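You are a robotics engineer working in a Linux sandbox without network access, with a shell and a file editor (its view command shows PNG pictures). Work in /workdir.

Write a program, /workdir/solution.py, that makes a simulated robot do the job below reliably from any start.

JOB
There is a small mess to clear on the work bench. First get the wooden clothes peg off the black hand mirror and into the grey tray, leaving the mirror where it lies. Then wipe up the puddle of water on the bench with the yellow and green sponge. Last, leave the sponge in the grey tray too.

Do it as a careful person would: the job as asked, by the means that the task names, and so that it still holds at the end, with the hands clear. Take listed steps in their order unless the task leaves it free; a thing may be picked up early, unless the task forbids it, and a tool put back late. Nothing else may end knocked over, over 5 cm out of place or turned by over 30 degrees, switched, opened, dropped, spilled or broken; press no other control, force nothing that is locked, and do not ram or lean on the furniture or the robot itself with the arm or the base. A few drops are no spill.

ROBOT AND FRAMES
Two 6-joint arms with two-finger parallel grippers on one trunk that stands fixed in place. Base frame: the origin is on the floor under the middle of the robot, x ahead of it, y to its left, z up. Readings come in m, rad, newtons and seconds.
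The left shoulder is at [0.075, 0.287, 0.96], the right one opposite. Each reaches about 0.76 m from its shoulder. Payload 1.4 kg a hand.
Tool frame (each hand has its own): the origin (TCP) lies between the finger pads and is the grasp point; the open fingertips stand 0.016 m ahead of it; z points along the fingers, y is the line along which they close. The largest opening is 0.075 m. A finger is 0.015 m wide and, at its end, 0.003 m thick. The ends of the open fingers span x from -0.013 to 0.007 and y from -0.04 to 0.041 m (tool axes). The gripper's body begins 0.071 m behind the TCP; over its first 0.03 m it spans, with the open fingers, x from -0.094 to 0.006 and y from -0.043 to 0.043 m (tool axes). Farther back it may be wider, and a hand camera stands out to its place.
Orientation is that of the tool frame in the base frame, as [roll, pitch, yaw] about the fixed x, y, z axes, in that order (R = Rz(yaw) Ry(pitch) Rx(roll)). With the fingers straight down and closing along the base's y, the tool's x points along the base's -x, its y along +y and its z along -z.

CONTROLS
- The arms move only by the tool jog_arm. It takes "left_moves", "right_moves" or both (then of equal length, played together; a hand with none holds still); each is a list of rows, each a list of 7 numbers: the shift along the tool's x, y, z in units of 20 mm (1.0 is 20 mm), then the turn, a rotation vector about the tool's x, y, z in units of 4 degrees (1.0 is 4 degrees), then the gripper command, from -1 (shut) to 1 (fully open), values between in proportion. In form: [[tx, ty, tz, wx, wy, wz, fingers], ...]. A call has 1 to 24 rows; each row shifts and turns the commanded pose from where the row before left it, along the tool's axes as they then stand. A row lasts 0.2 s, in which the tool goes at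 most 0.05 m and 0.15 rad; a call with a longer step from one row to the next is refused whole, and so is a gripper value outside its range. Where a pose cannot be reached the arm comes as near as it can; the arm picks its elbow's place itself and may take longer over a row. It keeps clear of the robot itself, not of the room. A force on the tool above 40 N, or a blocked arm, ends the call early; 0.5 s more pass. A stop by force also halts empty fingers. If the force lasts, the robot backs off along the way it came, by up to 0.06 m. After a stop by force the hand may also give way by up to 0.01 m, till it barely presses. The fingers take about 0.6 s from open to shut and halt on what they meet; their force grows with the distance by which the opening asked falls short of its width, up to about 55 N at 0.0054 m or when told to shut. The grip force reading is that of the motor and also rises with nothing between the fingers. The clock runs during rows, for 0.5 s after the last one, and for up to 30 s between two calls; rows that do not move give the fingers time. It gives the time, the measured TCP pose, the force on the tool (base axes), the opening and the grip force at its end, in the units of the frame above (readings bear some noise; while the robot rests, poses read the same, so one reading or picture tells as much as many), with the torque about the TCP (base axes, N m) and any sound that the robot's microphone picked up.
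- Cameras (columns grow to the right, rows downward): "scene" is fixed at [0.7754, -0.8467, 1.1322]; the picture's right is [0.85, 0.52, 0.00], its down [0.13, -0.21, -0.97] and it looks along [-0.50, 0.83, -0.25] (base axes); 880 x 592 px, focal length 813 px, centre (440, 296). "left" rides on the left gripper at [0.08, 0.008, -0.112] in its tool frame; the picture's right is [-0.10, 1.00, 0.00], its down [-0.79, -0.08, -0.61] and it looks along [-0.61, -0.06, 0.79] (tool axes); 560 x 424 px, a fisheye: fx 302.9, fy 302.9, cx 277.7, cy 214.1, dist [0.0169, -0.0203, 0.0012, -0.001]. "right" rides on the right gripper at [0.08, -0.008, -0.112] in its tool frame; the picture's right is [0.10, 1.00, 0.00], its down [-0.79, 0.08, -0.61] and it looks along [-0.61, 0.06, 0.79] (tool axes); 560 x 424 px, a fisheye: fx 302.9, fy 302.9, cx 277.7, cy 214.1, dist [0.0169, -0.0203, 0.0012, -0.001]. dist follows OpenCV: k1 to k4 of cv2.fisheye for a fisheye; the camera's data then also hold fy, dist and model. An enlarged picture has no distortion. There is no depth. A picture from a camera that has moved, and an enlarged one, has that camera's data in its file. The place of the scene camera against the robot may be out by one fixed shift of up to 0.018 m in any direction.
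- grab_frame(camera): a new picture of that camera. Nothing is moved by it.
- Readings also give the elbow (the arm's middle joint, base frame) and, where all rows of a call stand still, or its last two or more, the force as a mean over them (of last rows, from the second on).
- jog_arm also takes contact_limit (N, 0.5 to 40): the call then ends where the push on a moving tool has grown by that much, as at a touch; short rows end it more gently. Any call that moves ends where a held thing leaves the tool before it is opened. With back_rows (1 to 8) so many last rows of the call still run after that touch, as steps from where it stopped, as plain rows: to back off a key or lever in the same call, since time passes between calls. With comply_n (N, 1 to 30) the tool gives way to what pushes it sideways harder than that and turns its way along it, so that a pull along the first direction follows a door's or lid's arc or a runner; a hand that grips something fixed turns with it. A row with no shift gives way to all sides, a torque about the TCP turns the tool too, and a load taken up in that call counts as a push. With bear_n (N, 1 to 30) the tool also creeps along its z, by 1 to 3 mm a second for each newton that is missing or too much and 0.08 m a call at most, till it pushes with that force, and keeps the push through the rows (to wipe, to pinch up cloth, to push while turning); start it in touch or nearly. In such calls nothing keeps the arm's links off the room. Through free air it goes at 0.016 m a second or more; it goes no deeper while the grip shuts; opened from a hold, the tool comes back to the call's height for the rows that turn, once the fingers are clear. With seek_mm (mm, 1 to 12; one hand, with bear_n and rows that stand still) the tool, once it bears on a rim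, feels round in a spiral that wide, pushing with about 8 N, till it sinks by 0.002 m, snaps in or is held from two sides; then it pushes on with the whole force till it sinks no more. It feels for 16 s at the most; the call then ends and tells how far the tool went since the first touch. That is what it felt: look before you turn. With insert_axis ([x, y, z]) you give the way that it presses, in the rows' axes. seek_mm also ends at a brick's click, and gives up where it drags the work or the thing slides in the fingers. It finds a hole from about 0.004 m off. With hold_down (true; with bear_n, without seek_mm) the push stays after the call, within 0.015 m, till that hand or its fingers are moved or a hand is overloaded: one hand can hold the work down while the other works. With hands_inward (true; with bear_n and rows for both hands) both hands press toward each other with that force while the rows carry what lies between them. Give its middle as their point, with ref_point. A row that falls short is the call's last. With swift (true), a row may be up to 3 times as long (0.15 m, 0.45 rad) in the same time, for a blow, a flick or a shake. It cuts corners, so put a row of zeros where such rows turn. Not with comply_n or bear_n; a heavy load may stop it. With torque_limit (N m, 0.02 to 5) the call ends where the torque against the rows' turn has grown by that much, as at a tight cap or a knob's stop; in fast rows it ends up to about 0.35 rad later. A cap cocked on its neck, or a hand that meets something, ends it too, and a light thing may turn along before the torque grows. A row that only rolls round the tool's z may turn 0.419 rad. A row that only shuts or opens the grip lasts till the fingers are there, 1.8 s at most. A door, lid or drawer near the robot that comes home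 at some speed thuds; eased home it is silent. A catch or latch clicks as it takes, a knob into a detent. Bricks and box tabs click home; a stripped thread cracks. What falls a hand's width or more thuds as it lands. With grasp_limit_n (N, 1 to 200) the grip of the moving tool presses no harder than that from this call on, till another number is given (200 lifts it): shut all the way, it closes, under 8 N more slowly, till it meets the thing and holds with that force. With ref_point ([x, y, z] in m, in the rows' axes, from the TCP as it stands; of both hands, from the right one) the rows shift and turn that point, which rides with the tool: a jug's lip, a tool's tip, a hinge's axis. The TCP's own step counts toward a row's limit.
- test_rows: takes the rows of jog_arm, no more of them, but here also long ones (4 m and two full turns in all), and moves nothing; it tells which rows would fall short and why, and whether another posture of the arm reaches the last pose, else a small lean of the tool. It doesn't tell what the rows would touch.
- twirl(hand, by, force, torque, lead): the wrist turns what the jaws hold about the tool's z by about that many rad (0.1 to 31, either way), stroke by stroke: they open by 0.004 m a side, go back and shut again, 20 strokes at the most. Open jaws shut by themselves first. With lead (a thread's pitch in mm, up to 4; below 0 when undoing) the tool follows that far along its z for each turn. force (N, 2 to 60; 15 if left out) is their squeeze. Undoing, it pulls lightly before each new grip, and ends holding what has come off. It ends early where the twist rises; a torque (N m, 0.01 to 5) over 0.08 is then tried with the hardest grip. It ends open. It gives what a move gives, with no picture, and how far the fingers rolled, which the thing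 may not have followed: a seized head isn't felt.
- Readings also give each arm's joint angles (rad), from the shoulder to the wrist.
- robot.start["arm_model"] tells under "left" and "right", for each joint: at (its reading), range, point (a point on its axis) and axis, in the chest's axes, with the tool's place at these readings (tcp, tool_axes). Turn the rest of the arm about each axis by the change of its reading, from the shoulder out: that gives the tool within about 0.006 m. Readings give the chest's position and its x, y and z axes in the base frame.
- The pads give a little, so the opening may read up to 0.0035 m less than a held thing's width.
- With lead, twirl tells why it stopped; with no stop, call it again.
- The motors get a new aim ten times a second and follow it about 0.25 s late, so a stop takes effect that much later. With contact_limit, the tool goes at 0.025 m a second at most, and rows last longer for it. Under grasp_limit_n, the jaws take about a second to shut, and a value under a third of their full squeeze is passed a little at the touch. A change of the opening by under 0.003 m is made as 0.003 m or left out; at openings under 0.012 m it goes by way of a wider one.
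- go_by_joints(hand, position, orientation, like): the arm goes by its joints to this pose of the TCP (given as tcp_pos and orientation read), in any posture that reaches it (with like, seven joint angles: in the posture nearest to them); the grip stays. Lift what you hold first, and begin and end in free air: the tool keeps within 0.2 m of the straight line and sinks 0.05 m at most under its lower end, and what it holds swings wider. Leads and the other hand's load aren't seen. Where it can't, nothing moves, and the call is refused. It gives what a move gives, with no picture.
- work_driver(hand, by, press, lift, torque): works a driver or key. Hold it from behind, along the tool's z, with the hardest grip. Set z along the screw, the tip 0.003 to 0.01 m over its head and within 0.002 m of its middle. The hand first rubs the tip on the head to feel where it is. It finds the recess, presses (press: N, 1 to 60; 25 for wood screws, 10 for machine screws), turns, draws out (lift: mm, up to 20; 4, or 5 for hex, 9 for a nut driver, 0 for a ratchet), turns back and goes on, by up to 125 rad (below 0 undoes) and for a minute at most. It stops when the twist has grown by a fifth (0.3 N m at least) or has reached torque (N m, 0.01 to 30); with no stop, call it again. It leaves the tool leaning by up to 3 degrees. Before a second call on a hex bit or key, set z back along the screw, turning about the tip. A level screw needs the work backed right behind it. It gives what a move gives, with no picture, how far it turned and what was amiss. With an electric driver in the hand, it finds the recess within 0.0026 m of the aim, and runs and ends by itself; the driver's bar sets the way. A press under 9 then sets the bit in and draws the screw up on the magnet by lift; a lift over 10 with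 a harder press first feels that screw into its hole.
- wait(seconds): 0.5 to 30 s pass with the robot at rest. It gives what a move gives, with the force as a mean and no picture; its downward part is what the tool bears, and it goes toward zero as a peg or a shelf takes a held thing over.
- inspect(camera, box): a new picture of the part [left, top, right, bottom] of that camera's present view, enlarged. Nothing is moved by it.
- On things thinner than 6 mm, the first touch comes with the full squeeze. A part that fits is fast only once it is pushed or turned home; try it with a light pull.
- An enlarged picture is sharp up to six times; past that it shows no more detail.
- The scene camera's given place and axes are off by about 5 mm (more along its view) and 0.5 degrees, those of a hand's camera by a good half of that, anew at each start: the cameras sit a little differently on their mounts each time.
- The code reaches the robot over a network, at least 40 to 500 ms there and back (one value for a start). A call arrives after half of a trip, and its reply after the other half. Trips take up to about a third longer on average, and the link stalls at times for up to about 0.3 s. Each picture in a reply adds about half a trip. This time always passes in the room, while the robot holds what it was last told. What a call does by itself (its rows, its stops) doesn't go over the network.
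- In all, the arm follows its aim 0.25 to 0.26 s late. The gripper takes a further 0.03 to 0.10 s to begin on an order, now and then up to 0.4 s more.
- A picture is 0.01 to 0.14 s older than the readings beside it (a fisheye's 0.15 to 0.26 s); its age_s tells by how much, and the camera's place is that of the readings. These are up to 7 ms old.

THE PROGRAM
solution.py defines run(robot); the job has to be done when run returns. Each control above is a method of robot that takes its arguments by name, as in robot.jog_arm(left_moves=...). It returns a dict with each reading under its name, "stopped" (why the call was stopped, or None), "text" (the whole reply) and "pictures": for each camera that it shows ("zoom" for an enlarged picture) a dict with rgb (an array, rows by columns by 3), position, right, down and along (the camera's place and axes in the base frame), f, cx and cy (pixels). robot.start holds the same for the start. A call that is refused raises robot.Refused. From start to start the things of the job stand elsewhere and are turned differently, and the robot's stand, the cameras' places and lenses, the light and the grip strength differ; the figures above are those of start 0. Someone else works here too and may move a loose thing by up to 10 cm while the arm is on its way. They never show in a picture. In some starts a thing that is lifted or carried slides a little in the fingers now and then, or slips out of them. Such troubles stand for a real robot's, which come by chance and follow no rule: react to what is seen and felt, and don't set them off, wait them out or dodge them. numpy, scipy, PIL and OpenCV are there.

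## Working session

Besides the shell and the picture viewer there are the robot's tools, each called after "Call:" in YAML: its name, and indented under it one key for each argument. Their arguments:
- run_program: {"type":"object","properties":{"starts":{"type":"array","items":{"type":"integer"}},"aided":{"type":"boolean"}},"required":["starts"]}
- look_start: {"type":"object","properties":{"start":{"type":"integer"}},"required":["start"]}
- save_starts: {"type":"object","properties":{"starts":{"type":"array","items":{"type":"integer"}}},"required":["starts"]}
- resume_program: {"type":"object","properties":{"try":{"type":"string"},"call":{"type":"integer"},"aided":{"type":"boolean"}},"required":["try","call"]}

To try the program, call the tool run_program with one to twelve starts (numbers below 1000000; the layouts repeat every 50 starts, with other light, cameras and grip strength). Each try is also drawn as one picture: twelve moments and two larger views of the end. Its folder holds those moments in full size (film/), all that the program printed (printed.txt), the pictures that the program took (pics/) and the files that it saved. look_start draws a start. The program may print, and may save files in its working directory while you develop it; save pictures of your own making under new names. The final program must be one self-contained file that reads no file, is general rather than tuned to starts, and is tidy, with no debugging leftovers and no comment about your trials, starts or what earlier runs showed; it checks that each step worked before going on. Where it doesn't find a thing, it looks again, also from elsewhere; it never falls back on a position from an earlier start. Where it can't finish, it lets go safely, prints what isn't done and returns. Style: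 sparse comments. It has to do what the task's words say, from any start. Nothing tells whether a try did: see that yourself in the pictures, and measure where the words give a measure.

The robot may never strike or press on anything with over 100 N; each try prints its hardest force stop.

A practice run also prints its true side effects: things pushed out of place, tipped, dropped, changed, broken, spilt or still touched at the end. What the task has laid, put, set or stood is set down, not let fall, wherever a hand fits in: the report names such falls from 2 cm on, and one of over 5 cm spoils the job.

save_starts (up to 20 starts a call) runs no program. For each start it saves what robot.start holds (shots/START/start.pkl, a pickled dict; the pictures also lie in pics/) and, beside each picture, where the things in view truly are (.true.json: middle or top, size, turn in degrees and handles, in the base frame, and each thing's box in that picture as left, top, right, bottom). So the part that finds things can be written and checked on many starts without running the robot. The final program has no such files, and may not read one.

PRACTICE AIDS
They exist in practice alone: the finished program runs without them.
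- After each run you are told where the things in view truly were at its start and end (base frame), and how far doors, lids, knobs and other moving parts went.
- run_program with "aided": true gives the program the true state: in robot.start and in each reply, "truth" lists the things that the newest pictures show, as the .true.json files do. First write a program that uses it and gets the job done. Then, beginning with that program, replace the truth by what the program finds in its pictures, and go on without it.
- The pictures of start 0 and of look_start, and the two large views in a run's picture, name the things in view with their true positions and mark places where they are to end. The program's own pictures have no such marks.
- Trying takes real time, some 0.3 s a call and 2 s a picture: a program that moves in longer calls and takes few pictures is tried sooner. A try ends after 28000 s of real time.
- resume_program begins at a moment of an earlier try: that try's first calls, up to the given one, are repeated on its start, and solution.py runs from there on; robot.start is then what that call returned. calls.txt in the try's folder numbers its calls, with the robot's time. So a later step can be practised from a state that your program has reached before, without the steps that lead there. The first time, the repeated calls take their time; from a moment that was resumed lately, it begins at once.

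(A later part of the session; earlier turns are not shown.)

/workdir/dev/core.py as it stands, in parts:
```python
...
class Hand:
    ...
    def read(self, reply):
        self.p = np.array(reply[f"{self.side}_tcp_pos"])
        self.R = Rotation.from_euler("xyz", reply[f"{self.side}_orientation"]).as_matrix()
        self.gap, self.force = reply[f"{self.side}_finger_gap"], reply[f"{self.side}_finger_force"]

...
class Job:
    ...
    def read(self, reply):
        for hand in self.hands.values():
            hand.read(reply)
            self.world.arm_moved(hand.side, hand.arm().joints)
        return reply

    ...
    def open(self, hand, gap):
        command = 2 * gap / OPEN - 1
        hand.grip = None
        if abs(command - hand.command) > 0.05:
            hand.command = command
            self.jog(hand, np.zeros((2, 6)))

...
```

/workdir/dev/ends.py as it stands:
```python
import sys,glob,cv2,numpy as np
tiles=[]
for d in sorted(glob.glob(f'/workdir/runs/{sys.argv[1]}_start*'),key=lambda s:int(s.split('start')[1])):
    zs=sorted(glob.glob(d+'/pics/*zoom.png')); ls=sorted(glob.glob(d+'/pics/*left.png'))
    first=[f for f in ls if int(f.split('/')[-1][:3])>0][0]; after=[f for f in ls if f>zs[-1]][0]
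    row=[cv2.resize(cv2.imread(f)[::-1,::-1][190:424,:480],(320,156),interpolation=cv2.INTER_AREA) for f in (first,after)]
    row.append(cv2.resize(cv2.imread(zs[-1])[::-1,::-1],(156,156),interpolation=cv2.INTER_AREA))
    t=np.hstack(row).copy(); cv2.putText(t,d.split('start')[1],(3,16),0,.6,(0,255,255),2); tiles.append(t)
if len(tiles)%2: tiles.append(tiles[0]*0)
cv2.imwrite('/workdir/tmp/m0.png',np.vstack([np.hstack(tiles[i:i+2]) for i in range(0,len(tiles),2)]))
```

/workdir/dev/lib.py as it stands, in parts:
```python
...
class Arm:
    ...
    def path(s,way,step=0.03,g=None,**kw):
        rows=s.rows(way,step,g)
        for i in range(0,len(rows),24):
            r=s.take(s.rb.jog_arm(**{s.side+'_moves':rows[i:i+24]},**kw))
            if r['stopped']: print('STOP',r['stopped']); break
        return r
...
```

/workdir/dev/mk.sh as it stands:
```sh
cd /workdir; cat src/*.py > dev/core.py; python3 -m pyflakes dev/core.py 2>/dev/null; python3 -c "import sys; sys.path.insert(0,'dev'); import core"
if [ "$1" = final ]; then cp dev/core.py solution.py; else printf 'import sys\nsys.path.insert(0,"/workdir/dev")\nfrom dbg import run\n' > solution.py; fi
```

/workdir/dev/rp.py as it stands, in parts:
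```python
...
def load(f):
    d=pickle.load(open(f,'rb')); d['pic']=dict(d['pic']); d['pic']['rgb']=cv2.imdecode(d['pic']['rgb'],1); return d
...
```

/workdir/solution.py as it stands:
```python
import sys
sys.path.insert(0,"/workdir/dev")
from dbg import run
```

Call:
run_program:
  starts: [82,36,80,81,83,85,87,89]

```text
start 82: the program ran to its end; ended at 304 s after 172 calls; force stops 0; side effects: none; picture: runs/028_start82/film.png
truly, at the start (base frame, m): clothes peg middle [0.496, -0.2, 0.817], turned -90.0 degrees; tray middle [0.484, 0.175, 0.808], turned 0.0 degrees; sponge middle [0.607, -0.016, 0.816]; hand mirror middle [0.5, -0.2, 0.806], turned -90.0 degrees; labelled spray head middle [0.425, 0.214, 0.91], turned -83.0 degrees; labelled spray trigger middle [0.423, 0.233, 0.978], turned to -0.0 degrees (shut 0.0, open 22.0); labelled spray bottle middle [0.426, 0.208, 0.886], turned -83.0 degrees; beige jaw middle [0.504, -0.196, 0.817], turned to -0.0 degrees (shut 0.0, open 16.0); top left drawer middle [0.59, 0.135, 0.667], slid to 0.0 (shut 0.0, open 0.4)
truly, at the end (base frame, m): clothes peg middle [0.559, 0.159, 0.809], turned -60.0 degrees; tray middle [0.484, 0.175, 0.808], turned 0.0 degrees; sponge middle [0.485, 0.135, 0.82]; hand mirror middle [0.5, -0.2, 0.806], turned -90.0 degrees; labelled spray trigger middle [0.423, 0.233, 0.978], turned to -0.0 degrees (shut 0.0, open 22.0); labelled spray head middle [0.425, 0.214, 0.91], turned -83.0 degrees; labelled spray bottle middle [0.426, 0.208, 0.886], turned -83.0 degrees; beige jaw middle [0.563, 0.166, 0.809], turned to -0.0 degrees (shut 0.0, open 16.0)
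truly, parts that move: labelled spray trigger turns from 0 (shut) to 22 (open) degrees: -0 at the start, -0 to -0 on the way, -0 at the end; beige jaw turns from 0 (shut) to 16 (open) degrees: -0 at the start, -0 to -0 on the way, -0 at the end; top left drawer slides from 0 (shut) to 400 (open) mm: 0 at the start, 0 to 0 on the way, 0 at the end; left cupboard door turns from 0 (shut) to 95 (open) degrees: 0 at the start, 0 to 0 on the way, 0 at the end; middle left drawer slides from 0 (shut) to 400 (open) mm: 0 at the start, 0 to 0 on the way, 0 at the end
Done: peg and sponge are in the tray, and the bench is dry.

start 36: the program ran to its end; ended at 265 s after 179 calls; force stops 0; side effects: none; picture: runs/028_start36/film.png
truly, at the start (base frame, m): clothes peg middle [0.446, -0.15, 0.817], turned -90.0 degrees; tray middle [0.47, 0.24, 0.808], turned -90.0 degrees; sponge middle [0.582, -0.054, 0.816]; hand mirror middle [0.45, -0.15, 0.806], turned -90.0 degrees; labelled spray head middle [0.509, 0.299, 0.91], turned -173.0 degrees; labelled spray trigger middle [0.528, 0.301, 0.978], turned to -0.0 degrees (shut 0.0, open 22.0); labelled spray bottle middle [0.503, 0.298, 0.886], turned -173.0 degrees; beige jaw middle [0.454, -0.146, 0.817], turned to -0.0 degrees (shut 0.0, open 16.0); top left drawer middle [0.54, 0.185, 0.667], slid to 0.0 (shut 0.0, open 0.4)
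truly, at the end (base frame, m): clothes peg middle [0.524, 0.178, 0.809], turned 75.0 degrees; tray middle [0.47, 0.24, 0.808], turned -90.0 degrees; sponge middle [0.447, 0.192, 0.82]; hand mirror middle [0.45, -0.15, 0.806], turned -90.0 degrees; labelled spray head middle [0.509, 0.299, 0.91], turned -173.0 degrees; labelled spray trigger middle [0.528, 0.301, 0.978], turned to -0.0 degrees (shut 0.0, open 22.0); labelled spray bottle middle [0.503, 0.298, 0.886], turned -173.0 degrees; beige jaw middle [0.516, 0.176, 0.809], turned to -0.0 degrees (shut 0.0, open 16.0)
truly, parts that move: labelled spray trigger turns from 0 (shut) to 22 (open) degrees: -0 at the start, -0 to -0 on the way, -0 at the end; beige jaw turns from 0 (shut) to 16 (open) degrees: -0 at the start, -0 to -0 on the way, -0 at the end; top left drawer slides from 0 (shut) to 400 (open) mm: 0 at the start, 0 to 0 on the way, 0 at the end; left cupboard door turns from 0 (shut) to 95 (open) degrees: 0 at the start, 0 to 0 on the way, 0 at the end; middle left drawer slides from 0 (shut) to 400 (open) mm: 0 at the start, 0 to 0 on the way, 0 at the end
Done: peg and sponge are in the tray, and the bench is dry.

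start 80: the program ran to its end; ended at 369 s after 211 calls; force stops 0; side effects: none; picture: runs/028_start80/film.png
truly, at the start (base frame, m): clothes peg middle [0.496, -0.25, 0.817], turned -90.0 degrees; tray middle [0.467, 0.183, 0.808], turned 86.0 degrees; sponge middle [0.619, -0.064, 0.816]; hand mirror middle [0.5, -0.25, 0.806], turned -90.0 degrees; labelled spray trigger middle [0.405, 0.126, 0.978], turned to -0.0 degrees (shut 0.0, open 22.0); labelled spray head middle [0.424, 0.127, 0.91], turned 3.0 degrees; labelled spray bottle middle [0.43, 0.127, 0.886], turned 3.0 degrees; beige jaw middle [0.504, -0.246, 0.817], turned to -0.0 degrees (shut 0.0, open 16.0)
truly, at the end (base frame, m): clothes peg middle [0.528, 0.238, 0.809], turned 86.0 degrees; tray middle [0.467, 0.183, 0.808], turned 86.0 degrees; sponge middle [0.458, 0.232, 0.82]; hand mirror middle [0.5, -0.25, 0.806], turned -90.0 degrees; labelled spray trigger middle [0.405, 0.126, 0.978], turned to -0.0 degrees (shut 0.0, open 22.0); labelled spray head middle [0.424, 0.127, 0.91], turned 3.0 degrees; labelled spray bottle middle [0.43, 0.127, 0.886], turned 3.0 degrees; beige jaw middle [0.521, 0.235, 0.809], turned to -0.0 degrees (shut 0.0, open 16.0)
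truly, parts that move: labelled spray trigger turns from 0 (shut) to 22 (open) degrees: -0 at the start, -0 to -0 on the way, -0 at the end; beige jaw turns from 0 (shut) to 16 (open) degrees: -0 at the start, -0 to -0 on the way, -0 at the end; top left drawer slides from 0 (shut) to 400 (open) mm: 0 at the start, 0 to 0 on the way, 0 at the end; left cupboard door turns from 0 (shut) to 95 (open) degrees: 0 at the start, 0 to 0 on the way, 0 at the end; middle left drawer slides from 0 (shut) to 400 (open) mm: 0 at the start, 0 to 0 on the way, 0 at the end
Done: peg and sponge are in the tray, and the bench is dry.

start 81: the program ran to its end; ended at 203 s after 126 calls; force stops 0; side effects: none; picture: runs/028_start81/film.png
truly, at the start (base frame, m): clothes peg middle [0.496, -0.1, 0.817], turned -90.0 degrees; tray middle [0.52, 0.29, 0.808], turned -90.0 degrees; sponge middle [0.618, 0.081, 0.816]; hand mirror middle [0.5, -0.1, 0.806], turned -90.0 degrees; labelled spray head middle [0.559, 0.349, 0.91], turned -173.0 degrees; labelled spray trigger middle [0.578, 0.351, 0.978], turned to -0.0 degrees (shut 0.0, open 22.0); labelled spray bottle middle [0.553, 0.348, 0.886], turned -173.0 degrees; beige jaw middle [0.504, -0.096, 0.817], turned to -0.0 degrees (shut 0.0, open 16.0); top left drawer middle [0.59, 0.235, 0.667], slid to 0.0 (shut 0.0, open 0.4)
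truly, at the end (base frame, m): clothes peg middle [0.578, 0.223, 0.809], turned 60.0 degrees; tray middle [0.52, 0.29, 0.808], turned -90.0 degrees; sponge middle [0.494, 0.251, 0.82]; hand mirror middle [0.5, -0.1, 0.806], turned -90.0 degrees; labelled spray head middle [0.559, 0.349, 0.91], turned -173.0 degrees; labelled spray trigger middle [0.578, 0.351, 0.978], turned to -0.0 degrees (shut 0.0, open 22.0); labelled spray bottle middle [0.553, 0.348, 0.886], turned -173.0 degrees; beige jaw middle [0.57, 0.223, 0.809], turned to -0.0 degrees (shut 0.0, open 16.0)
truly, parts that move: labelled spray trigger turns from 0 (shut) to 22 (open) degrees: -0 at the start, -0 to -0 on the way, -0 at the end; beige jaw turns from 0 (shut) to 16 (open) degrees: -0 at the start, -0 to -0 on the way, -0 at the end; top left drawer slides from 0 (shut) to 400 (open) mm: 0 at the start, 0 to 0 on the way, 0 at the end; left cupboard door turns from 0 (shut) to 95 (open) degrees: 0 at the start, 0 to 0 on the way, 0 at the end; middle left drawer slides from 0 (shut) to 400 (open) mm: 0 at the start, 0 to 0 on the way, 0 at the end
Done: peg and sponge are in the tray, and the bench is dry.

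start 83: the program ran to its end; ended at 195 s after 131 calls; force stops 0; side effects: none; picture: runs/028_start83/film.png
truly, at the start (base frame, m): clothes peg middle [0.496, -0.15, 0.817], turned -90.0 degrees; tray middle [0.498, 0.25, 0.808], turned 16.0 degrees; sponge middle [0.632, 0.009, 0.816]; hand mirror middle [0.5, -0.15, 0.806], turned -90.0 degrees; labelled spray head middle [0.43, 0.271, 0.91], turned -67.0 degrees; labelled spray trigger middle [0.423, 0.288, 0.978], turned to -0.0 degrees (shut 0.0, open 22.0); labelled spray bottle middle [0.433, 0.265, 0.886], turned -67.0 degrees; beige jaw middle [0.504, -0.146, 0.817], turned to -0.0 degrees (shut 0.0, open 16.0)
truly, at the end (base frame, m): clothes peg middle [0.44, 0.185, 0.809], turned -104.0 degrees; tray middle [0.498, 0.25, 0.808], turned 16.0 degrees; sponge middle [0.573, 0.218, 0.82]; hand mirror middle [0.5, -0.15, 0.806], turned -90.0 degrees; labelled spray trigger middle [0.423, 0.288, 0.978], turned to -0.0 degrees (shut 0.0, open 22.0); labelled spray head middle [0.43, 0.271, 0.91], turned -67.0 degrees; labelled spray bottle middle [0.433, 0.265, 0.886], turned -67.0 degrees; beige jaw middle [0.448, 0.187, 0.809], turned to -0.0 degrees (shut 0.0, open 16.0)
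truly, parts that move: labelled spray trigger turns from 0 (shut) to 22 (open) degrees: -0 at the start, -0 to -0 on the way, -0 at the end; beige jaw turns from 0 (shut) to 16 (open) degrees: -0 at the start, -0 to -0 on the way, -0 at the end; top left drawer slides from 0 (shut) to 400 (open) mm: 0 at the start, 0 to 0 on the way, 0 at the end; left cupboard door turns from 0 (shut) to 95 (open) degrees: 0 at the start, 0 to 0 on the way, 0 at the end; middle left drawer slides from 0 (shut) to 400 (open) mm: 0 at the start, 0 to 0 on the way, 0 at the end
Done: peg and sponge are in the tray, and the bench is dry.

start 85: the program ran to its end; ended at 269 s after 183 calls; force stops 0; side effects: none; picture: runs/028_start85/film.png
truly, at the start (base frame, m): clothes peg middle [0.496, -0.15, 0.817], turned -90.0 degrees; tray middle [0.497, 0.243, 0.808], turned -177.0 degrees; sponge middle [0.6, 0.068, 0.816]; hand mirror middle [0.5, -0.15, 0.806], turned -90.0 degrees; labelled spray trigger middle [0.562, 0.188, 0.978], turned to -0.0 degrees (shut 0.0, open 22.0); labelled spray head middle [0.558, 0.207, 0.91], turned 100.0 degrees; labelled spray bottle middle [0.557, 0.213, 0.886], turned 100.0 degrees; beige jaw middle [0.504, -0.146, 0.817], turned to -0.0 degrees (shut 0.0, open 16.0); top left drawer middle [0.59, 0.185, 0.667], slid to 0.0 (shut 0.0, open 0.4)
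truly, at the end (base frame, m): clothes peg middle [0.45, 0.287, 0.809], turned -13.0 degrees; tray middle [0.497, 0.243, 0.808], turned -177.0 degrees; sponge middle [0.451, 0.215, 0.82]; hand mirror middle [0.5, -0.15, 0.806], turned -90.0 degrees; beige jaw middle [0.448, 0.295, 0.809], turned to -0.0 degrees (shut 0.0, open 16.0); labelled spray head middle [0.558, 0.207, 0.91], turned 100.0 degrees; labelled spray trigger middle [0.562, 0.188, 0.978], turned to -0.0 degrees (shut 0.0, open 22.0); labelled spray bottle middle [0.557, 0.213, 0.886], turned 100.0 degrees
truly, parts that move: labelled spray trigger turns from 0 (shut) to 22 (open) degrees: -0 at the start, -0 to -0 on the way, -0 at the end; beige jaw turns from 0 (shut) to 16 (open) degrees: -0 at the start, -0 to -0 on the way, -0 at the end; top left drawer slides from 0 (shut) to 400 (open) mm: 0 at the start, 0 to 0 on the way, 0 at the end; left cupboard door turns from 0 (shut) to 95 (open) degrees: 0 at the start, 0 to 0 on the way, 0 at the end; middle left drawer slides from 0 (shut) to 400 (open) mm: 0 at the start, 0 to 0 on the way, 0 at the end
Done: peg and sponge are in the tray, and the bench is dry.

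start 87: the program ran to its end; ended at 230 s after 155 calls; force stops 0; side effects: none; picture: runs/028_start87/film.png
truly, at the start (base frame, m): clothes peg middle [0.446, -0.2, 0.817], turned -90.0 degrees; tray middle [0.441, 0.23, 0.808], turned -22.0 degrees; sponge middle [0.572, -0.034, 0.816]; hand mirror middle [0.45, -0.2, 0.806], turned -90.0 degrees; labelled spray head middle [0.401, 0.289, 0.91], turned -105.0 degrees; labelled spray trigger middle [0.406, 0.307, 0.978], turned to -0.0 degrees (shut 0.0, open 22.0); labelled spray bottle middle [0.4, 0.283, 0.886], turned -105.0 degrees; beige jaw middle [0.454, -0.196, 0.817], turned to -0.0 degrees (shut 0.0, open 16.0); top left drawer middle [0.54, 0.135, 0.667], slid to 0.0 (shut 0.0, open 0.4)
truly, at the end (base frame, m): clothes peg middle [0.526, 0.236, 0.809], turned -81.0 degrees; tray middle [0.441, 0.23, 0.808], turned -22.0 degrees; sponge middle [0.484, 0.161, 0.82]; hand mirror middle [0.45, -0.2, 0.806], turned -90.0 degrees; labelled spray trigger middle [0.406, 0.307, 0.978], turned to -0.0 degrees (shut 0.0, open 22.0); labelled spray head middle [0.401, 0.289, 0.91], turned -105.0 degrees; labelled spray bottle middle [0.4, 0.283, 0.886], turned -105.0 degrees; beige jaw middle [0.533, 0.24, 0.809], turned to -0.0 degrees (shut 0.0, open 16.0)
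truly, parts that move: labelled spray trigger turns from 0 (shut) to 22 (open) degrees: -0 at the start, -0 to -0 on the way, -0 at the end; beige jaw turns from 0 (shut) to 16 (open) degrees: -0 at the start, -0 to -0 on the way, -0 at the end; top left drawer slides from 0 (shut) to 400 (open) mm: 0 at the start, 0 to 0 on the way, 0 at the end; left cupboard door turns from 0 (shut) to 95 (open) degrees: 0 at the start, 0 to 0 on the way, 0 at the end; middle left drawer slides from 0 (shut) to 400 (open) mm: 0 at the start, 0 to 0 on the way, 0 at the end
Done: peg and sponge are in the tray, and the bench is dry.

start 89: the program ran to its end; ended at 202 s after 135 calls; force stops 0; side effects: none; picture: runs/028_start89/film.png
truly, at the start (base frame, m): clothes peg middle [0.446, -0.2, 0.817], turned -90.0 degrees; tray middle [0.47, 0.19, 0.808], turned -90.0 degrees; sponge middle [0.582, -0.116, 0.816]; hand mirror middle [0.45, -0.2, 0.806], turned -90.0 degrees; labelled spray head middle [0.509, 0.249, 0.91], turned -173.0 degrees; labelled spray trigger middle [0.528, 0.251, 0.978], turned to -0.0 degrees (shut 0.0, open 22.0); labelled spray bottle middle [0.503, 0.248, 0.886], turned -173.0 degrees; beige jaw middle [0.454, -0.196, 0.817], turned to -0.0 degrees (shut 0.0, open 16.0); top left drawer middle [0.54, 0.135, 0.667], slid to 0.0 (shut 0.0, open 0.4)
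truly, at the end (base frame, m): clothes peg middle [0.514, 0.131, 0.809], turned -120.0 degrees; tray middle [0.47, 0.19, 0.808], turned -90.0 degrees; sponge middle [0.444, 0.141, 0.82]; hand mirror middle [0.45, -0.2, 0.806], turned -90.0 degrees; labelled spray head middle [0.509, 0.249, 0.91], turned -173.0 degrees; labelled spray trigger middle [0.528, 0.251, 0.978], turned to -0.0 degrees (shut 0.0, open 22.0); labelled spray bottle middle [0.503, 0.248, 0.886], turned -173.0 degrees; beige jaw middle [0.522, 0.131, 0.809], turned to -0.0 degrees (shut 0.0, open 16.0)
truly, parts that move: labelled spray trigger turns from 0 (shut) to 22 (open) degrees: -0 at the start, -0 to -0 on the way, -0 at the end; beige jaw turns from 0 (shut) to 16 (open) degrees: -0 at the start, -0 to -0 on the way, -0 at the end; top left drawer slides from 0 (shut) to 400 (open) mm: 0 at the start, 0 to 0 on the way, 0 at the end; left cupboard door turns from 0 (shut) to 95 (open) degrees: 0 at the start, 0 to 0 on the way, 0 at the end; middle left drawer slides from 0 (shut) to 400 (open) mm: 0 at the start, 0 to 0 on the way, 0 at the end
Done: peg and sponge are in the tray, and the bench is dry.
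```

```bash
cd /workdir; python3 dev/sum.py 028; python3 dev/ends.py 028
```

```text
36 |P tray:l42 |S wipe:r35b tray:r35b w0 w11 |S wipe:l28b tray:l28b w0 w0 | 265s 179c 36l
80 |P bench:r10 |P tray:l34 |S drag:r45 |S wipe:r35 bench:r35 |S tray:l35b w0 w0 | 369s 211c 40l
81 |P tray:l42 |S drag:l45 |S wipe:l35b tray:l35b w0 w0 | 202s 126c 27l
82 |P bench:r10 |P tray:l18 |S drag:r45 |S wipe:r42b tray:r42b w0 w0 | 303s 172c 34l
83 |P tray:r42 |S drag:r45 |S drag:l45 |S wipe:l28 tray:l28 w0 w0 | 195s 131c 30l
85 |P bench:r10 |P tray:l26 |S drag:r45 |S drag:r45 |S wipe:l35b tray:l35b w0 w0 | 268s 183c 35l
87 |P bench:r10 |P tray:l0 |S drag:l45 |S wipe:l28 tray:l28 w0 w0 | 230s 155c 32l
89 |P tray:r42 |S drag:r33 |S wipe:r35 tray:r35 w0 w0 | 201s 135c 26l
```

View /workdir/tmp/m0.png

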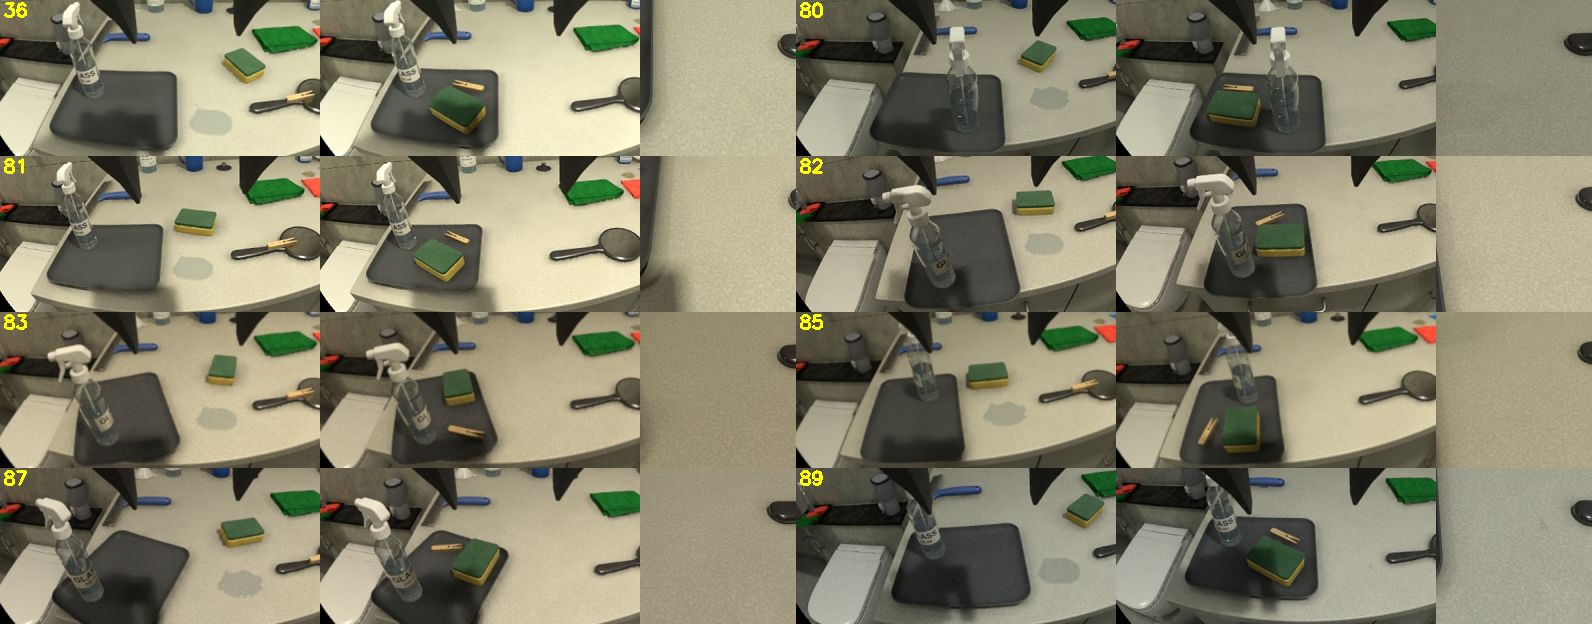

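```bash
cd /workdir; python3 - <<'E'
import cv2,glob,numpy as np,pickle,sys
sys.path.insert(0,'dev')
rows=[]
for s,i in ((36,1),(89,-1)):
    zs=sorted(glob.glob(f'/workdir/runs/028_start{s}/pics/*zoom.png')); print(zs)
    im=cv2.imread(zs[i])[::-1,::-1].astype(np.float32); im=cv2.resize(im,(420,420),interpolation=cv2.INTER_AREA)
    m=np.median(im,(0,1)); rows.append(((im-m)*3+128).clip(0,255).astype(np.uint8))
cv2.imwrite('/workdir/tmp/m0.png',np.hstack(rows))
E
grep -h "survey water" runs/028_start36/log.txt runs/028_start89/log.txt; for s in 36 89; do grep -A7 -m1 WIPE runs/028_start$s/log.txt | cut -c1-160; done; grep -A3 "WATER 11" runs/028_start36/log.txt | cut -c1-160; python3 - <<'E'
import pickle,glob,sys,numpy as np
sys.path.insert(0,'/workdir/dev'); import core
for f in sorted(glob.glob('/workdir/runs/028_start36/looks/*.pkl')):
    d=pickle.load(open(f,'rb')); w=d['after']['world']['water']
    if 0<len(w)<100: print(f,w.mean(0),np.ptp(w,axis=0), d['after']['spill'].min(0),d['after']['spill'].max(0)); break
E
```

```text
['/workdir/runs/028_start36/pics/117_zoom.png', '/workdir/runs/028_start36/pics/138_zoom.png', '/workdir/runs/028_start36/pics/191_zoom.png', '/workdir/runs/028_start36/pics/206_zoom.png']
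['/workdir/runs/028_start89/pics/130_zoom.png', '/workdir/runs/028_start89/pics/154_zoom.png']
   25 survey water 891 [0.439 0.045] [0.062 0.072] bottle [0.508 0.296] mount [array([-2.152, -1.377, -0.67 ]), array([-3.526,  0.947,  1.374])]
   30 survey water 804 [ 0.427 -0.007] [0.058 0.07 ] bottle [0.498 0.252] mount [array([-4.284, -2.196,  0.39 ]), array([-2.688, -0.768,  0.028])]
  112 WIPE right # 74
  117    move r 6 [0.492 0.053 0.867] err [-2.2 -2.3 -0.4] 1.1 gap 0.0408 6.2N D 0.482 # 76
  117  look 17 r t m p fix [  0. -12.  -5.] [-4.3  0.9  3.9] tcp [0.495 0.048 0.866] sp [ 0.506  0.053 -0.001] peg [0.523 0.174 1.304]
  121    move r 1 [0.501 0.06  0.85 ] err [ 1.2  1.3 -1. ] 0.3 gap 0.0408 6.5N D 0.485 # 80
  123    move r 1 [0.507 0.064 0.829] err [-0.3 -1.7  3.6] 0.3 gap 0.0408 6.5N D 0.487 # 82
  126    move r 1 [0.507 0.065 0.828] err [-0.9 -0.3  2.6] 0.1 gap 0.0411 6.3N D 0.487 # 84
  142    move r 14 [0.443 0.057 0.862] err [ 0.6  2.4 -5.8] 0.6 gap 0.0408 6.2N D 0.451 # 88
  142   plan sponge held 1.0 right pitch 35 back 0.014 wipe False kind tray [0.448 0.185 1.043]
  125 WIPE right # 87
  130    move r 5 [0.492 0.003 0.87 ] err [-2.1 -0.6  1.6] 1.5 gap 0.0409 6.2N D 0.462 # 89
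  130  look 20 r t m p fix [-7. -0. -0.] [ 3.1 -1.3 -3.3] tcp [0.492 0.001 0.868] sp [ 0.492  0.003 -0.002] peg [0.512 0.13  1.047]
  134    move r 1 [0.501 0.009 0.851] err [ 1.2  1.3 -0.1] 0.2 gap 0.0409 6.4N D 0.464 # 93
  137    move r 1 [0.508 0.013 0.83 ] err [ 1.  -0.9  3.9] 0.4 gap 0.0409 6.3N D 0.465 # 95
  139    move r 1 [0.508 0.016 0.828] err [0.2 2.2 2.3] 0.2 gap 0.0409 6.5N D 0.468 # 97
  155    move r 14 [0.444 0.006 0.864] err [-0.2  2.6 -4.2] 0.4 gap 0.0409 6.4N D 0.426 # 101
  155   plan sponge held 1.0 right pitch 35 back 0.000 wipe False kind tray [0.44  0.14  1.058]
  176 WATER 11 share 1.00
  176  look 22 l f t m s p fix [-4. -3. -2.] [-2.7 -0.1  2.6] tcp [0.327 0.098 1.067] sp [0.445 0.182 1.048] peg [0.523 0.174 1.301]
  176 PARK left # 115
  181    move l 12 [0.312 0.376 1.07 ] err [ 5.9 -1.6  2.3] 0.4 gap 0.0747 0.2N D 0.392 # 117
/workdir/runs/028_start36/looks/022.pkl [0.44072727 0.00418182] [0.006 0.004] [0.41 0.01] [0.472 0.082]
```

View /workdir/tmp/m0.png

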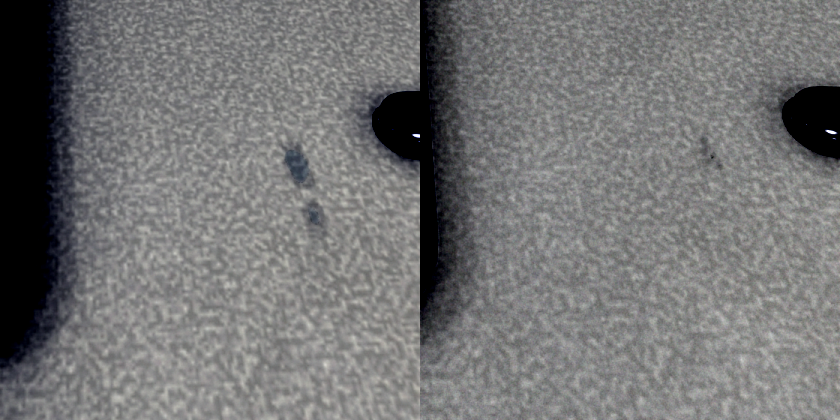

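```bash
cd /workdir; python3 - <<'E'
import glob,re,collections,numpy as np
by=collections.defaultdict(list)
for f in sorted(glob.glob('runs/*/log.txt')):
    run,s=re.search(r'(\d+)_start(\d+)',f).groups(); t=open(f).read()
    if int(run)<10: continue
    m=re.search(r'look 4 .* sp \[(.*?)\] peg \[(.*?)\]',t)
    if m: by[int(s)%50].append((run,s,np.array(m[1].split(),float)[:2],np.array(m[2].split(),float)[:2]))
    if 'FAULT' not in t:
        for l in t.splitlines():
            if ('PRINT' in l and 'Done' not in l) or 'MOVED' in l or 'STOPPED' in l: print(run,s,l[:110])
for k,v in sorted(by.items()):
    for i in (2,3):
        P=np.array([x[i] for x in v]); 
        if np.ptp(P,axis=0).max()>.025: print('layout',k,i,[(x[0],x[1],x[i]) for x in v])
print(sum(map(len,by.values())))
E
```

```text
011 29   173 PRINT the sponge isn't where it was; looking again
011 29   294 PRINT the sponge can't be taken anywhere with this grip; looking again
011 29   294 PRINT the sponge can't be taken anywhere with this grip; looking again
011 29   294 PRINT the sponge can't be taken anywhere with this grip; looking again
011 29   294 PRINT the sponge can't be taken anywhere with this grip; looking again
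011 29   294 PRINT the sponge can't be taken anywhere with this grip; looking again
011 29   294 PRINT the sponge can't be taken anywhere with this grip; looking again
011 29   294 PRINT the sponge can't be taken anywhere with this grip; looking again
011 29   294 PRINT the sponge can't be taken anywhere with this grip; looking again
011 29   294 PRINT the sponge can't be taken anywhere with this grip; looking again
011 29   294 PRINT the sponge can't be taken anywhere with this grip; looking again
011 29   294 PRINT the sponge can't be taken anywhere with this grip; looking again
011 29   294 PRINT the sponge can't be taken anywhere with this grip; looking again
011 29   294 PRINT the sponge can't be taken anywhere with this grip; looking again
011 29   294 PRINT the sponge can't be taken anywhere with this grip; looking again
011 29   294 PRINT Not finished: the sponge can't be taken anywhere with this grip
011 6   125 PRINT no grip on the sponge is within reach; looking again
011 6   143 PRINT no grip on the sponge is within reach; looking again
011 6   153 PRINT no grip on the sponge is within reach; looking again
011 6   164 PRINT no grip on the sponge is within reach; looking again
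011 6   174 PRINT no grip on the sponge is within reach; looking again
011 6   186 PRINT no grip on the sponge is within reach; looking again
011 6   196 PRINT no grip on the sponge is within reach; looking again
011 6   206 PRINT no grip on the sponge is within reach; looking again
011 6   218 PRINT no grip on the sponge is within reach; looking again
011 6   228 PRINT no grip on the sponge is within reach; looking again
011 6   238 PRINT no grip on the sponge is within reach; looking again
011 6   248 PRINT no grip on the sponge is within reach; looking again
011 6   258 PRINT no grip on the sponge is within reach; looking again
011 6   268 PRINT no grip on the sponge is within reach; looking again
011 6   280 PRINT no grip on the sponge is within reach; looking again
011 6   280 PRINT Not finished: no grip on the sponge is within reach
013 11   133 MOVED peg [ 239. -795.    8.]
013 11   186 MOVED peg [-238.  792.   -2.]
014 14   222 MOVED peg [ 16. -24.   1.]
014 20    79 MOVED peg [ 2. 25. -2.]
014 20   131 MOVED tray [ 2. 25.  0.]
014 22    59 STOPPED 42 stopped in row 8 (left hand): the held thing left the tool; the commanded pose is now the mea
014 22    59 PRINT the peg slipped out of the fingers; looking again
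014 22    74 MOVED peg [-11. -24.  -0.]
014 22    86 PRINT the peg isn't where it was; looking again
014 22   113 PRINT the peg isn't where it was; looking again
014 22   156 PRINT the peg isn't where it was; looking again
014 22   183 PRINT the peg isn't where it was; looking again
014 22   209 PRINT the peg isn't where it was; looking again
014 22   237 PRINT the peg isn't where it was; looking again
014 22   263 PRINT the peg isn't where it was; looking again
014 22   290 PRINT the peg isn't where it was; looking again
014 22   316 PRINT the peg isn't where it was; looking again
014 22   342 PRINT the peg isn't where it was; looking again
014 22   368 PRINT the peg isn't where it was; looking again
014 24    62 STOPPED 35 stopped in row 8 (left hand): the held thing left the tool; the commanded pose is now the mea
014 24    62 PRINT the peg slipped out of the fingers; looking again
014 24    77 MOVED peg [ -7. -50.  13.]
014 25    80 MOVED peg [ 4. 23. -4.]
014 25   144 MOVED peg [ -4. -28.   3.]
015 24    76 PRINT the fingers didn't close on the peg; looking again
015 27    68 MOVED peg [18. 25. -1.]
015 28    66 MOVED peg [ 5. 25. -0.]
015 28   159 MOVED mirror [  1. -26.   0.]
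015 64   220 MOVED peg [ 17. -25.   1.]
015 64   223 MOVED peg [-19.  12.  -2.]
015 75   243 MOVED peg [ -8. -30.  -0.]
017 53    59 PRINT the fingers didn't close on the peg; looking again
017 55    73 MOVED peg [11. 19. -1.]
023 127    82 MOVED peg [20. 29. -1.]
025 34    57 PRINT the peg slipped out of the fingers; looking again
025 34    76 MOVED peg [-45.  -3. -14.]
100
```

```bash
cd /workdir; bash dev/mk.sh final; cp solution.py tmp/final_v29.py; head -24 solution.py; echo ...; grep -n "#" solution.py | cut -c1-150; grep -n "open(\|pickle\|imwrite\|truth\|print(" solution.py | grep -v "self.open\|def open"; awk 'length>120' solution.py | wc -l; wc -l solution.py
```

```text
"""Put the peg into the tray, wipe up the puddle, leave the sponge in the tray.

The arm's readings are only roughly true, so each picture of a hand camera is
matched against the outlines of the things on the bench. That places the things
and corrects the hand's pose together. What one arm can't finish it sets down
on a free spot for a better grip.
"""
from collections import namedtuple
from contextlib import suppress
from copy import deepcopy
from functools import partial
from itertools import product

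import cv2
import numpy as np
from scipy.ndimage import map_coordinates
from scipy.sparse import coo_matrix
from scipy.sparse.csgraph import dijkstra
from scipy.spatial import cKDTree
from scipy.spatial.transform import Rotation, Slerp

BENCH = 0.80
OPEN = 0.075
UP = np.array([0.0, 0.0, 1.0])
...
35:# ---------------------------------------------------------------- geometry
132:PEG = Slab(0.071, 0.012, 0.002, 0.012)  # 10 by 14 mm across, and it may lie either way
134:BOTTLE = ((0.025, 0.0, 0.165), (0.040, 0.155, 0.210))  # radius, foot, top
137:# ---------------------------------------------------------------- arm model
221:# ---------------------------------------------------------------- pictures
343:# ---------------------------------------------------------------- finding things
345:# An edge lies at height `far` where it faces away from the camera, else at `near`.
718:# ---------------------------------------------------------------- planning
720:# tip: fingertips above the thing's underside; depth: place of contact beyond the TCP;
721:# descent: stations on the way down, with their tolerance along, across and up in mm; let_go: height of release.
1000:# The kinds are "tray", "bench" and "drag". With `wipe`, the water comes before the spot.
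1143:# ---------------------------------------------------------------- acting
1145:# Poses to look from (x, y, z, yaw in degrees); the last of each hand is where it waits.
1217:    # -- moving
1326:    # -- looking
1407:    # -- steps of the job
1620:                print(f"{trouble}; looking again")
1644:        print("Done: peg and sponge are in the tray, and the bench is dry.")
1648:        print(f"Not finished ({trouble}): {left}.")
0
1648 solution.py
```

```bash
cd /workdir; echo slip > dev/fault; bash dev/mk.sh; cat solution.py
```

```text
import sys
sys.path.insert(0,"/workdir/dev")
from dbg import run
```

Call:
run_program:
  starts: [131,133,137,139]

```text
start 131: the program ran to its end; ended at 259 s after 180 calls; force stops 0; side effects: none; picture: runs/029_start131/film.png
truly, at the start (base frame, m): clothes peg middle [0.496, -0.1, 0.817], turned -90.0 degrees; tray middle [0.52, 0.29, 0.808], turned -90.0 degrees; sponge middle [0.618, 0.081, 0.816]; hand mirror middle [0.5, -0.1, 0.806], turned -90.0 degrees; labelled spray head middle [0.559, 0.349, 0.91], turned -173.0 degrees; labelled spray trigger middle [0.578, 0.351, 0.978], turned to -0.0 degrees (shut 0.0, open 22.0); labelled spray bottle middle [0.553, 0.348, 0.886], turned -173.0 degrees; beige jaw middle [0.504, -0.096, 0.817], turned to -0.0 degrees (shut 0.0, open 16.0); top left drawer middle [0.59, 0.235, 0.667], slid to 0.0 (shut 0.0, open 0.4)
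truly, at the end (base frame, m): clothes peg middle [0.577, 0.228, 0.809], turned 61.0 degrees; tray middle [0.52, 0.29, 0.808], turned -90.0 degrees; sponge middle [0.494, 0.237, 0.82]; hand mirror middle [0.5, -0.1, 0.806], turned -90.0 degrees; labelled spray head middle [0.559, 0.349, 0.91], turned -173.0 degrees; labelled spray trigger middle [0.578, 0.351, 0.978], turned to -0.0 degrees (shut 0.0, open 22.0); labelled spray bottle middle [0.553, 0.348, 0.886], turned -173.0 degrees; beige jaw middle [0.569, 0.228, 0.809], turned to -0.0 degrees (shut 0.0, open 16.0)
truly, parts that move: labelled spray trigger turns from 0 (shut) to 22 (open) degrees: -0 at the start, -0 to -0 on the way, -0 at the end; beige jaw turns from 0 (shut) to 16 (open) degrees: -0 at the start, -0 to -0 on the way, -0 at the end; top left drawer slides from 0 (shut) to 400 (open) mm: 0 at the start, 0 to 0 on the way, 0 at the end; left cupboard door turns from 0 (shut) to 95 (open) degrees: 0 at the start, 0 to 0 on the way, 0 at the end; middle left drawer slides from 0 (shut) to 400 (open) mm: 0 at the start, 0 to 0 on the way, 0 at the end
the sponge slipped out of the fingers; looking again
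Done: peg and sponge are in the tray, and the bench is dry.

start 133: the program ran to its end; ended at 200 s after 133 calls; force stops 0; side effects: none; picture: runs/029_start133/film.png
truly, at the start (base frame, m): clothes peg middle [0.496, -0.15, 0.817], turned -90.0 degrees; tray middle [0.498, 0.25, 0.808], turned 16.0 degrees; sponge middle [0.632, 0.009, 0.816]; hand mirror middle [0.5, -0.15, 0.806], turned -90.0 degrees; labelled spray head middle [0.43, 0.271, 0.91], turned -67.0 degrees; labelled spray trigger middle [0.423, 0.288, 0.978], turned to -0.0 degrees (shut 0.0, open 22.0); labelled spray bottle middle [0.433, 0.265, 0.886], turned -67.0 degrees; beige jaw middle [0.504, -0.146, 0.817], turned to -0.0 degrees (shut 0.0, open 16.0); top left drawer middle [0.59, 0.185, 0.667], slid to 0.0 (shut 0.0, open 0.4)
truly, at the end (base frame, m): clothes peg middle [0.439, 0.187, 0.809], turned -104.0 degrees; tray middle [0.498, 0.25, 0.808], turned 16.0 degrees; sponge middle [0.576, 0.221, 0.82]; hand mirror middle [0.5, -0.15, 0.806], turned -90.0 degrees; labelled spray trigger middle [0.423, 0.288, 0.978], turned to -0.0 degrees (shut 0.0, open 22.0); labelled spray head middle [0.43, 0.271, 0.91], turned -67.0 degrees; labelled spray bottle middle [0.433, 0.265, 0.886], turned -67.0 degrees; beige jaw middle [0.447, 0.189, 0.809], turned to -0.0 degrees (shut 0.0, open 16.0)
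truly, parts that move: labelled spray trigger turns from 0 (shut) to 22 (open) degrees: -0 at the start, -0 to -0 on the way, -0 at the end; beige jaw turns from 0 (shut) to 16 (open) degrees: -0 at the start, -0 to -0 on the way, -0 at the end; top left drawer slides from 0 (shut) to 400 (open) mm: 0 at the start, 0 to 0 on the way, 0 at the end; left cupboard door turns from 0 (shut) to 95 (open) degrees: 0 at the start, 0 to 0 on the way, 0 at the end; middle left drawer slides from 0 (shut) to 400 (open) mm: 0 at the start, 0 to 0 on the way, 0 at the end
Done: peg and sponge are in the tray, and the bench is dry.

start 137: the program ran to its end; ended at 278 s after 158 calls; force stops 0; side effects: none; picture: runs/029_start137/film.png
truly, at the start (base frame, m): clothes peg middle [0.446, -0.2, 0.817], turned -90.0 degrees; tray middle [0.441, 0.23, 0.808], turned -22.0 degrees; sponge middle [0.572, -0.034, 0.816]; hand mirror middle [0.45, -0.2, 0.806], turned -90.0 degrees; labelled spray head middle [0.401, 0.288, 0.91], turned -105.0 degrees; labelled spray trigger middle [0.406, 0.307, 0.978], turned to -0.0 degrees (shut 0.0, open 22.0); labelled spray bottle middle [0.4, 0.283, 0.886], turned -105.0 degrees; beige jaw middle [0.454, -0.196, 0.817], turned to -0.0 degrees (shut 0.0, open 16.0); top left drawer middle [0.54, 0.135, 0.667], slid to 0.0 (shut 0.0, open 0.4)
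truly, at the end (base frame, m): clothes peg middle [0.524, 0.232, 0.809], turned -82.0 degrees; tray middle [0.441, 0.23, 0.808], turned -22.0 degrees; sponge middle [0.466, 0.164, 0.82]; hand mirror middle [0.45, -0.2, 0.806], turned -90.0 degrees; labelled spray trigger middle [0.406, 0.307, 0.978], turned to -0.0 degrees (shut 0.0, open 22.0); labelled spray head middle [0.401, 0.288, 0.91], turned -105.0 degrees; labelled spray bottle middle [0.4, 0.283, 0.886], turned -105.0 degrees; beige jaw middle [0.53, 0.237, 0.809], turned to -0.0 degrees (shut 0.0, open 16.0)
truly, parts that move: labelled spray trigger turns from 0 (shut) to 22 (open) degrees: -0 at the start, -0 to -0 on the way, -0 at the end; beige jaw turns from 0 (shut) to 16 (open) degrees: -0 at the start, -0 to -0 on the way, -0 at the end; top left drawer slides from 0 (shut) to 400 (open) mm: 0 at the start, 0 to 0 on the way, 0 at the end; left cupboard door turns from 0 (shut) to 95 (open) degrees: 0 at the start, 0 to 0 on the way, 0 at the end; middle left drawer slides from 0 (shut) to 400 (open) mm: 0 at the start, 0 to 0 on the way, 0 at the end
Done: peg and sponge are in the tray, and the bench is dry.

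start 139: the program ran to its end; ended at 280 s after 182 calls; force stops 0; side effects: none; picture: runs/029_start139/film.png
truly, at the start (base frame, m): clothes peg middle [0.446, -0.2, 0.817], turned -90.0 degrees; tray middle [0.47, 0.19, 0.808], turned -90.0 degrees; sponge middle [0.582, -0.116, 0.816]; hand mirror middle [0.45, -0.2, 0.806], turned -90.0 degrees; labelled spray head middle [0.509, 0.249, 0.91], turned -173.0 degrees; labelled spray trigger middle [0.528, 0.251, 0.978], turned to -0.0 degrees (shut 0.0, open 22.0); labelled spray bottle middle [0.503, 0.248, 0.886], turned -173.0 degrees; beige jaw middle [0.454, -0.196, 0.817], turned to -0.0 degrees (shut 0.0, open 16.0); top left drawer middle [0.54, 0.135, 0.667], slid to 0.0 (shut 0.0, open 0.4)
truly, at the end (base frame, m): clothes peg middle [0.52, 0.112, 0.807], turned 45.0 degrees; tray middle [0.47, 0.19, 0.808], turned -90.0 degrees; sponge middle [0.442, 0.14, 0.82]; hand mirror middle [0.45, -0.2, 0.806], turned -90.0 degrees; labelled spray head middle [0.509, 0.249, 0.91], turned -173.0 degrees; labelled spray trigger middle [0.528, 0.251, 0.978], turned to -0.0 degrees (shut 0.0, open 22.0); labelled spray bottle middle [0.503, 0.248, 0.886], turned -173.0 degrees; beige jaw middle [0.518, 0.11, 0.815], turned to -0.0 degrees (shut 0.0, open 16.0)
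truly, parts that move: labelled spray trigger turns from 0 (shut) to 22 (open) degrees: -0 at the start, -0 to -0 on the way, -0 at the end; beige jaw turns from 0 (shut) to 16 (open) degrees: -0 at the start, -0 to -0 on the way, -0 at the end; top left drawer slides from 0 (shut) to 400 (open) mm: 0 at the start, 0 to 0 on the way, 0 at the end; left cupboard door turns from 0 (shut) to 95 (open) degrees: 0 at the start, 0 to 0 on the way, 0 at the end; middle left drawer slides from 0 (shut) to 400 (open) mm: 0 at the start, 0 to 0 on the way, 0 at the end
the peg slipped out of the fingers; looking again
Done: peg and sponge are in the tray, and the bench is dry.
```

```bash
cd /workdir; rm -f dev/fault; bash dev/mk.sh final; cmp solution.py tmp/final_v29.py && echo same; python3 dev/sum.py 029; python3 dev/ends.py 029
```

```text
same
131 |P tray:l42 |S drag:l45 |S wipe:l35b !!128s slip sponge row 2 of 15!! <144s the sponge slipped out of the fingers> [157s moved sponge [ 12 -65 -54]] |S wipe:l28b tray:l28b w0 w0 | 259s 178c 37l
133 |P tray:r42 |S drag:r45 |S drag:l45 |S wipe:l28 !!152s slip sponge row 23 of 24!! tray:l28 w0 w0 | 200s 131c 30l
137 |P bench:r10 |P tray:l0 |S drag:l45 |S wipe:l28 !!217s slip sponge row 10 of 24!! tray:l28 w0 w0 | 277s 156c 32l
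139 |P tray:r34 !!54s slip peg row 12 of 21!! <70s the peg slipped out of the fingers> [87s moved peg [ -1 -127 8]] |P tray:l-10 |S drag:r33 |S wipe:r35 tray:r35 w0 w0 | 280s 180c 32l
```

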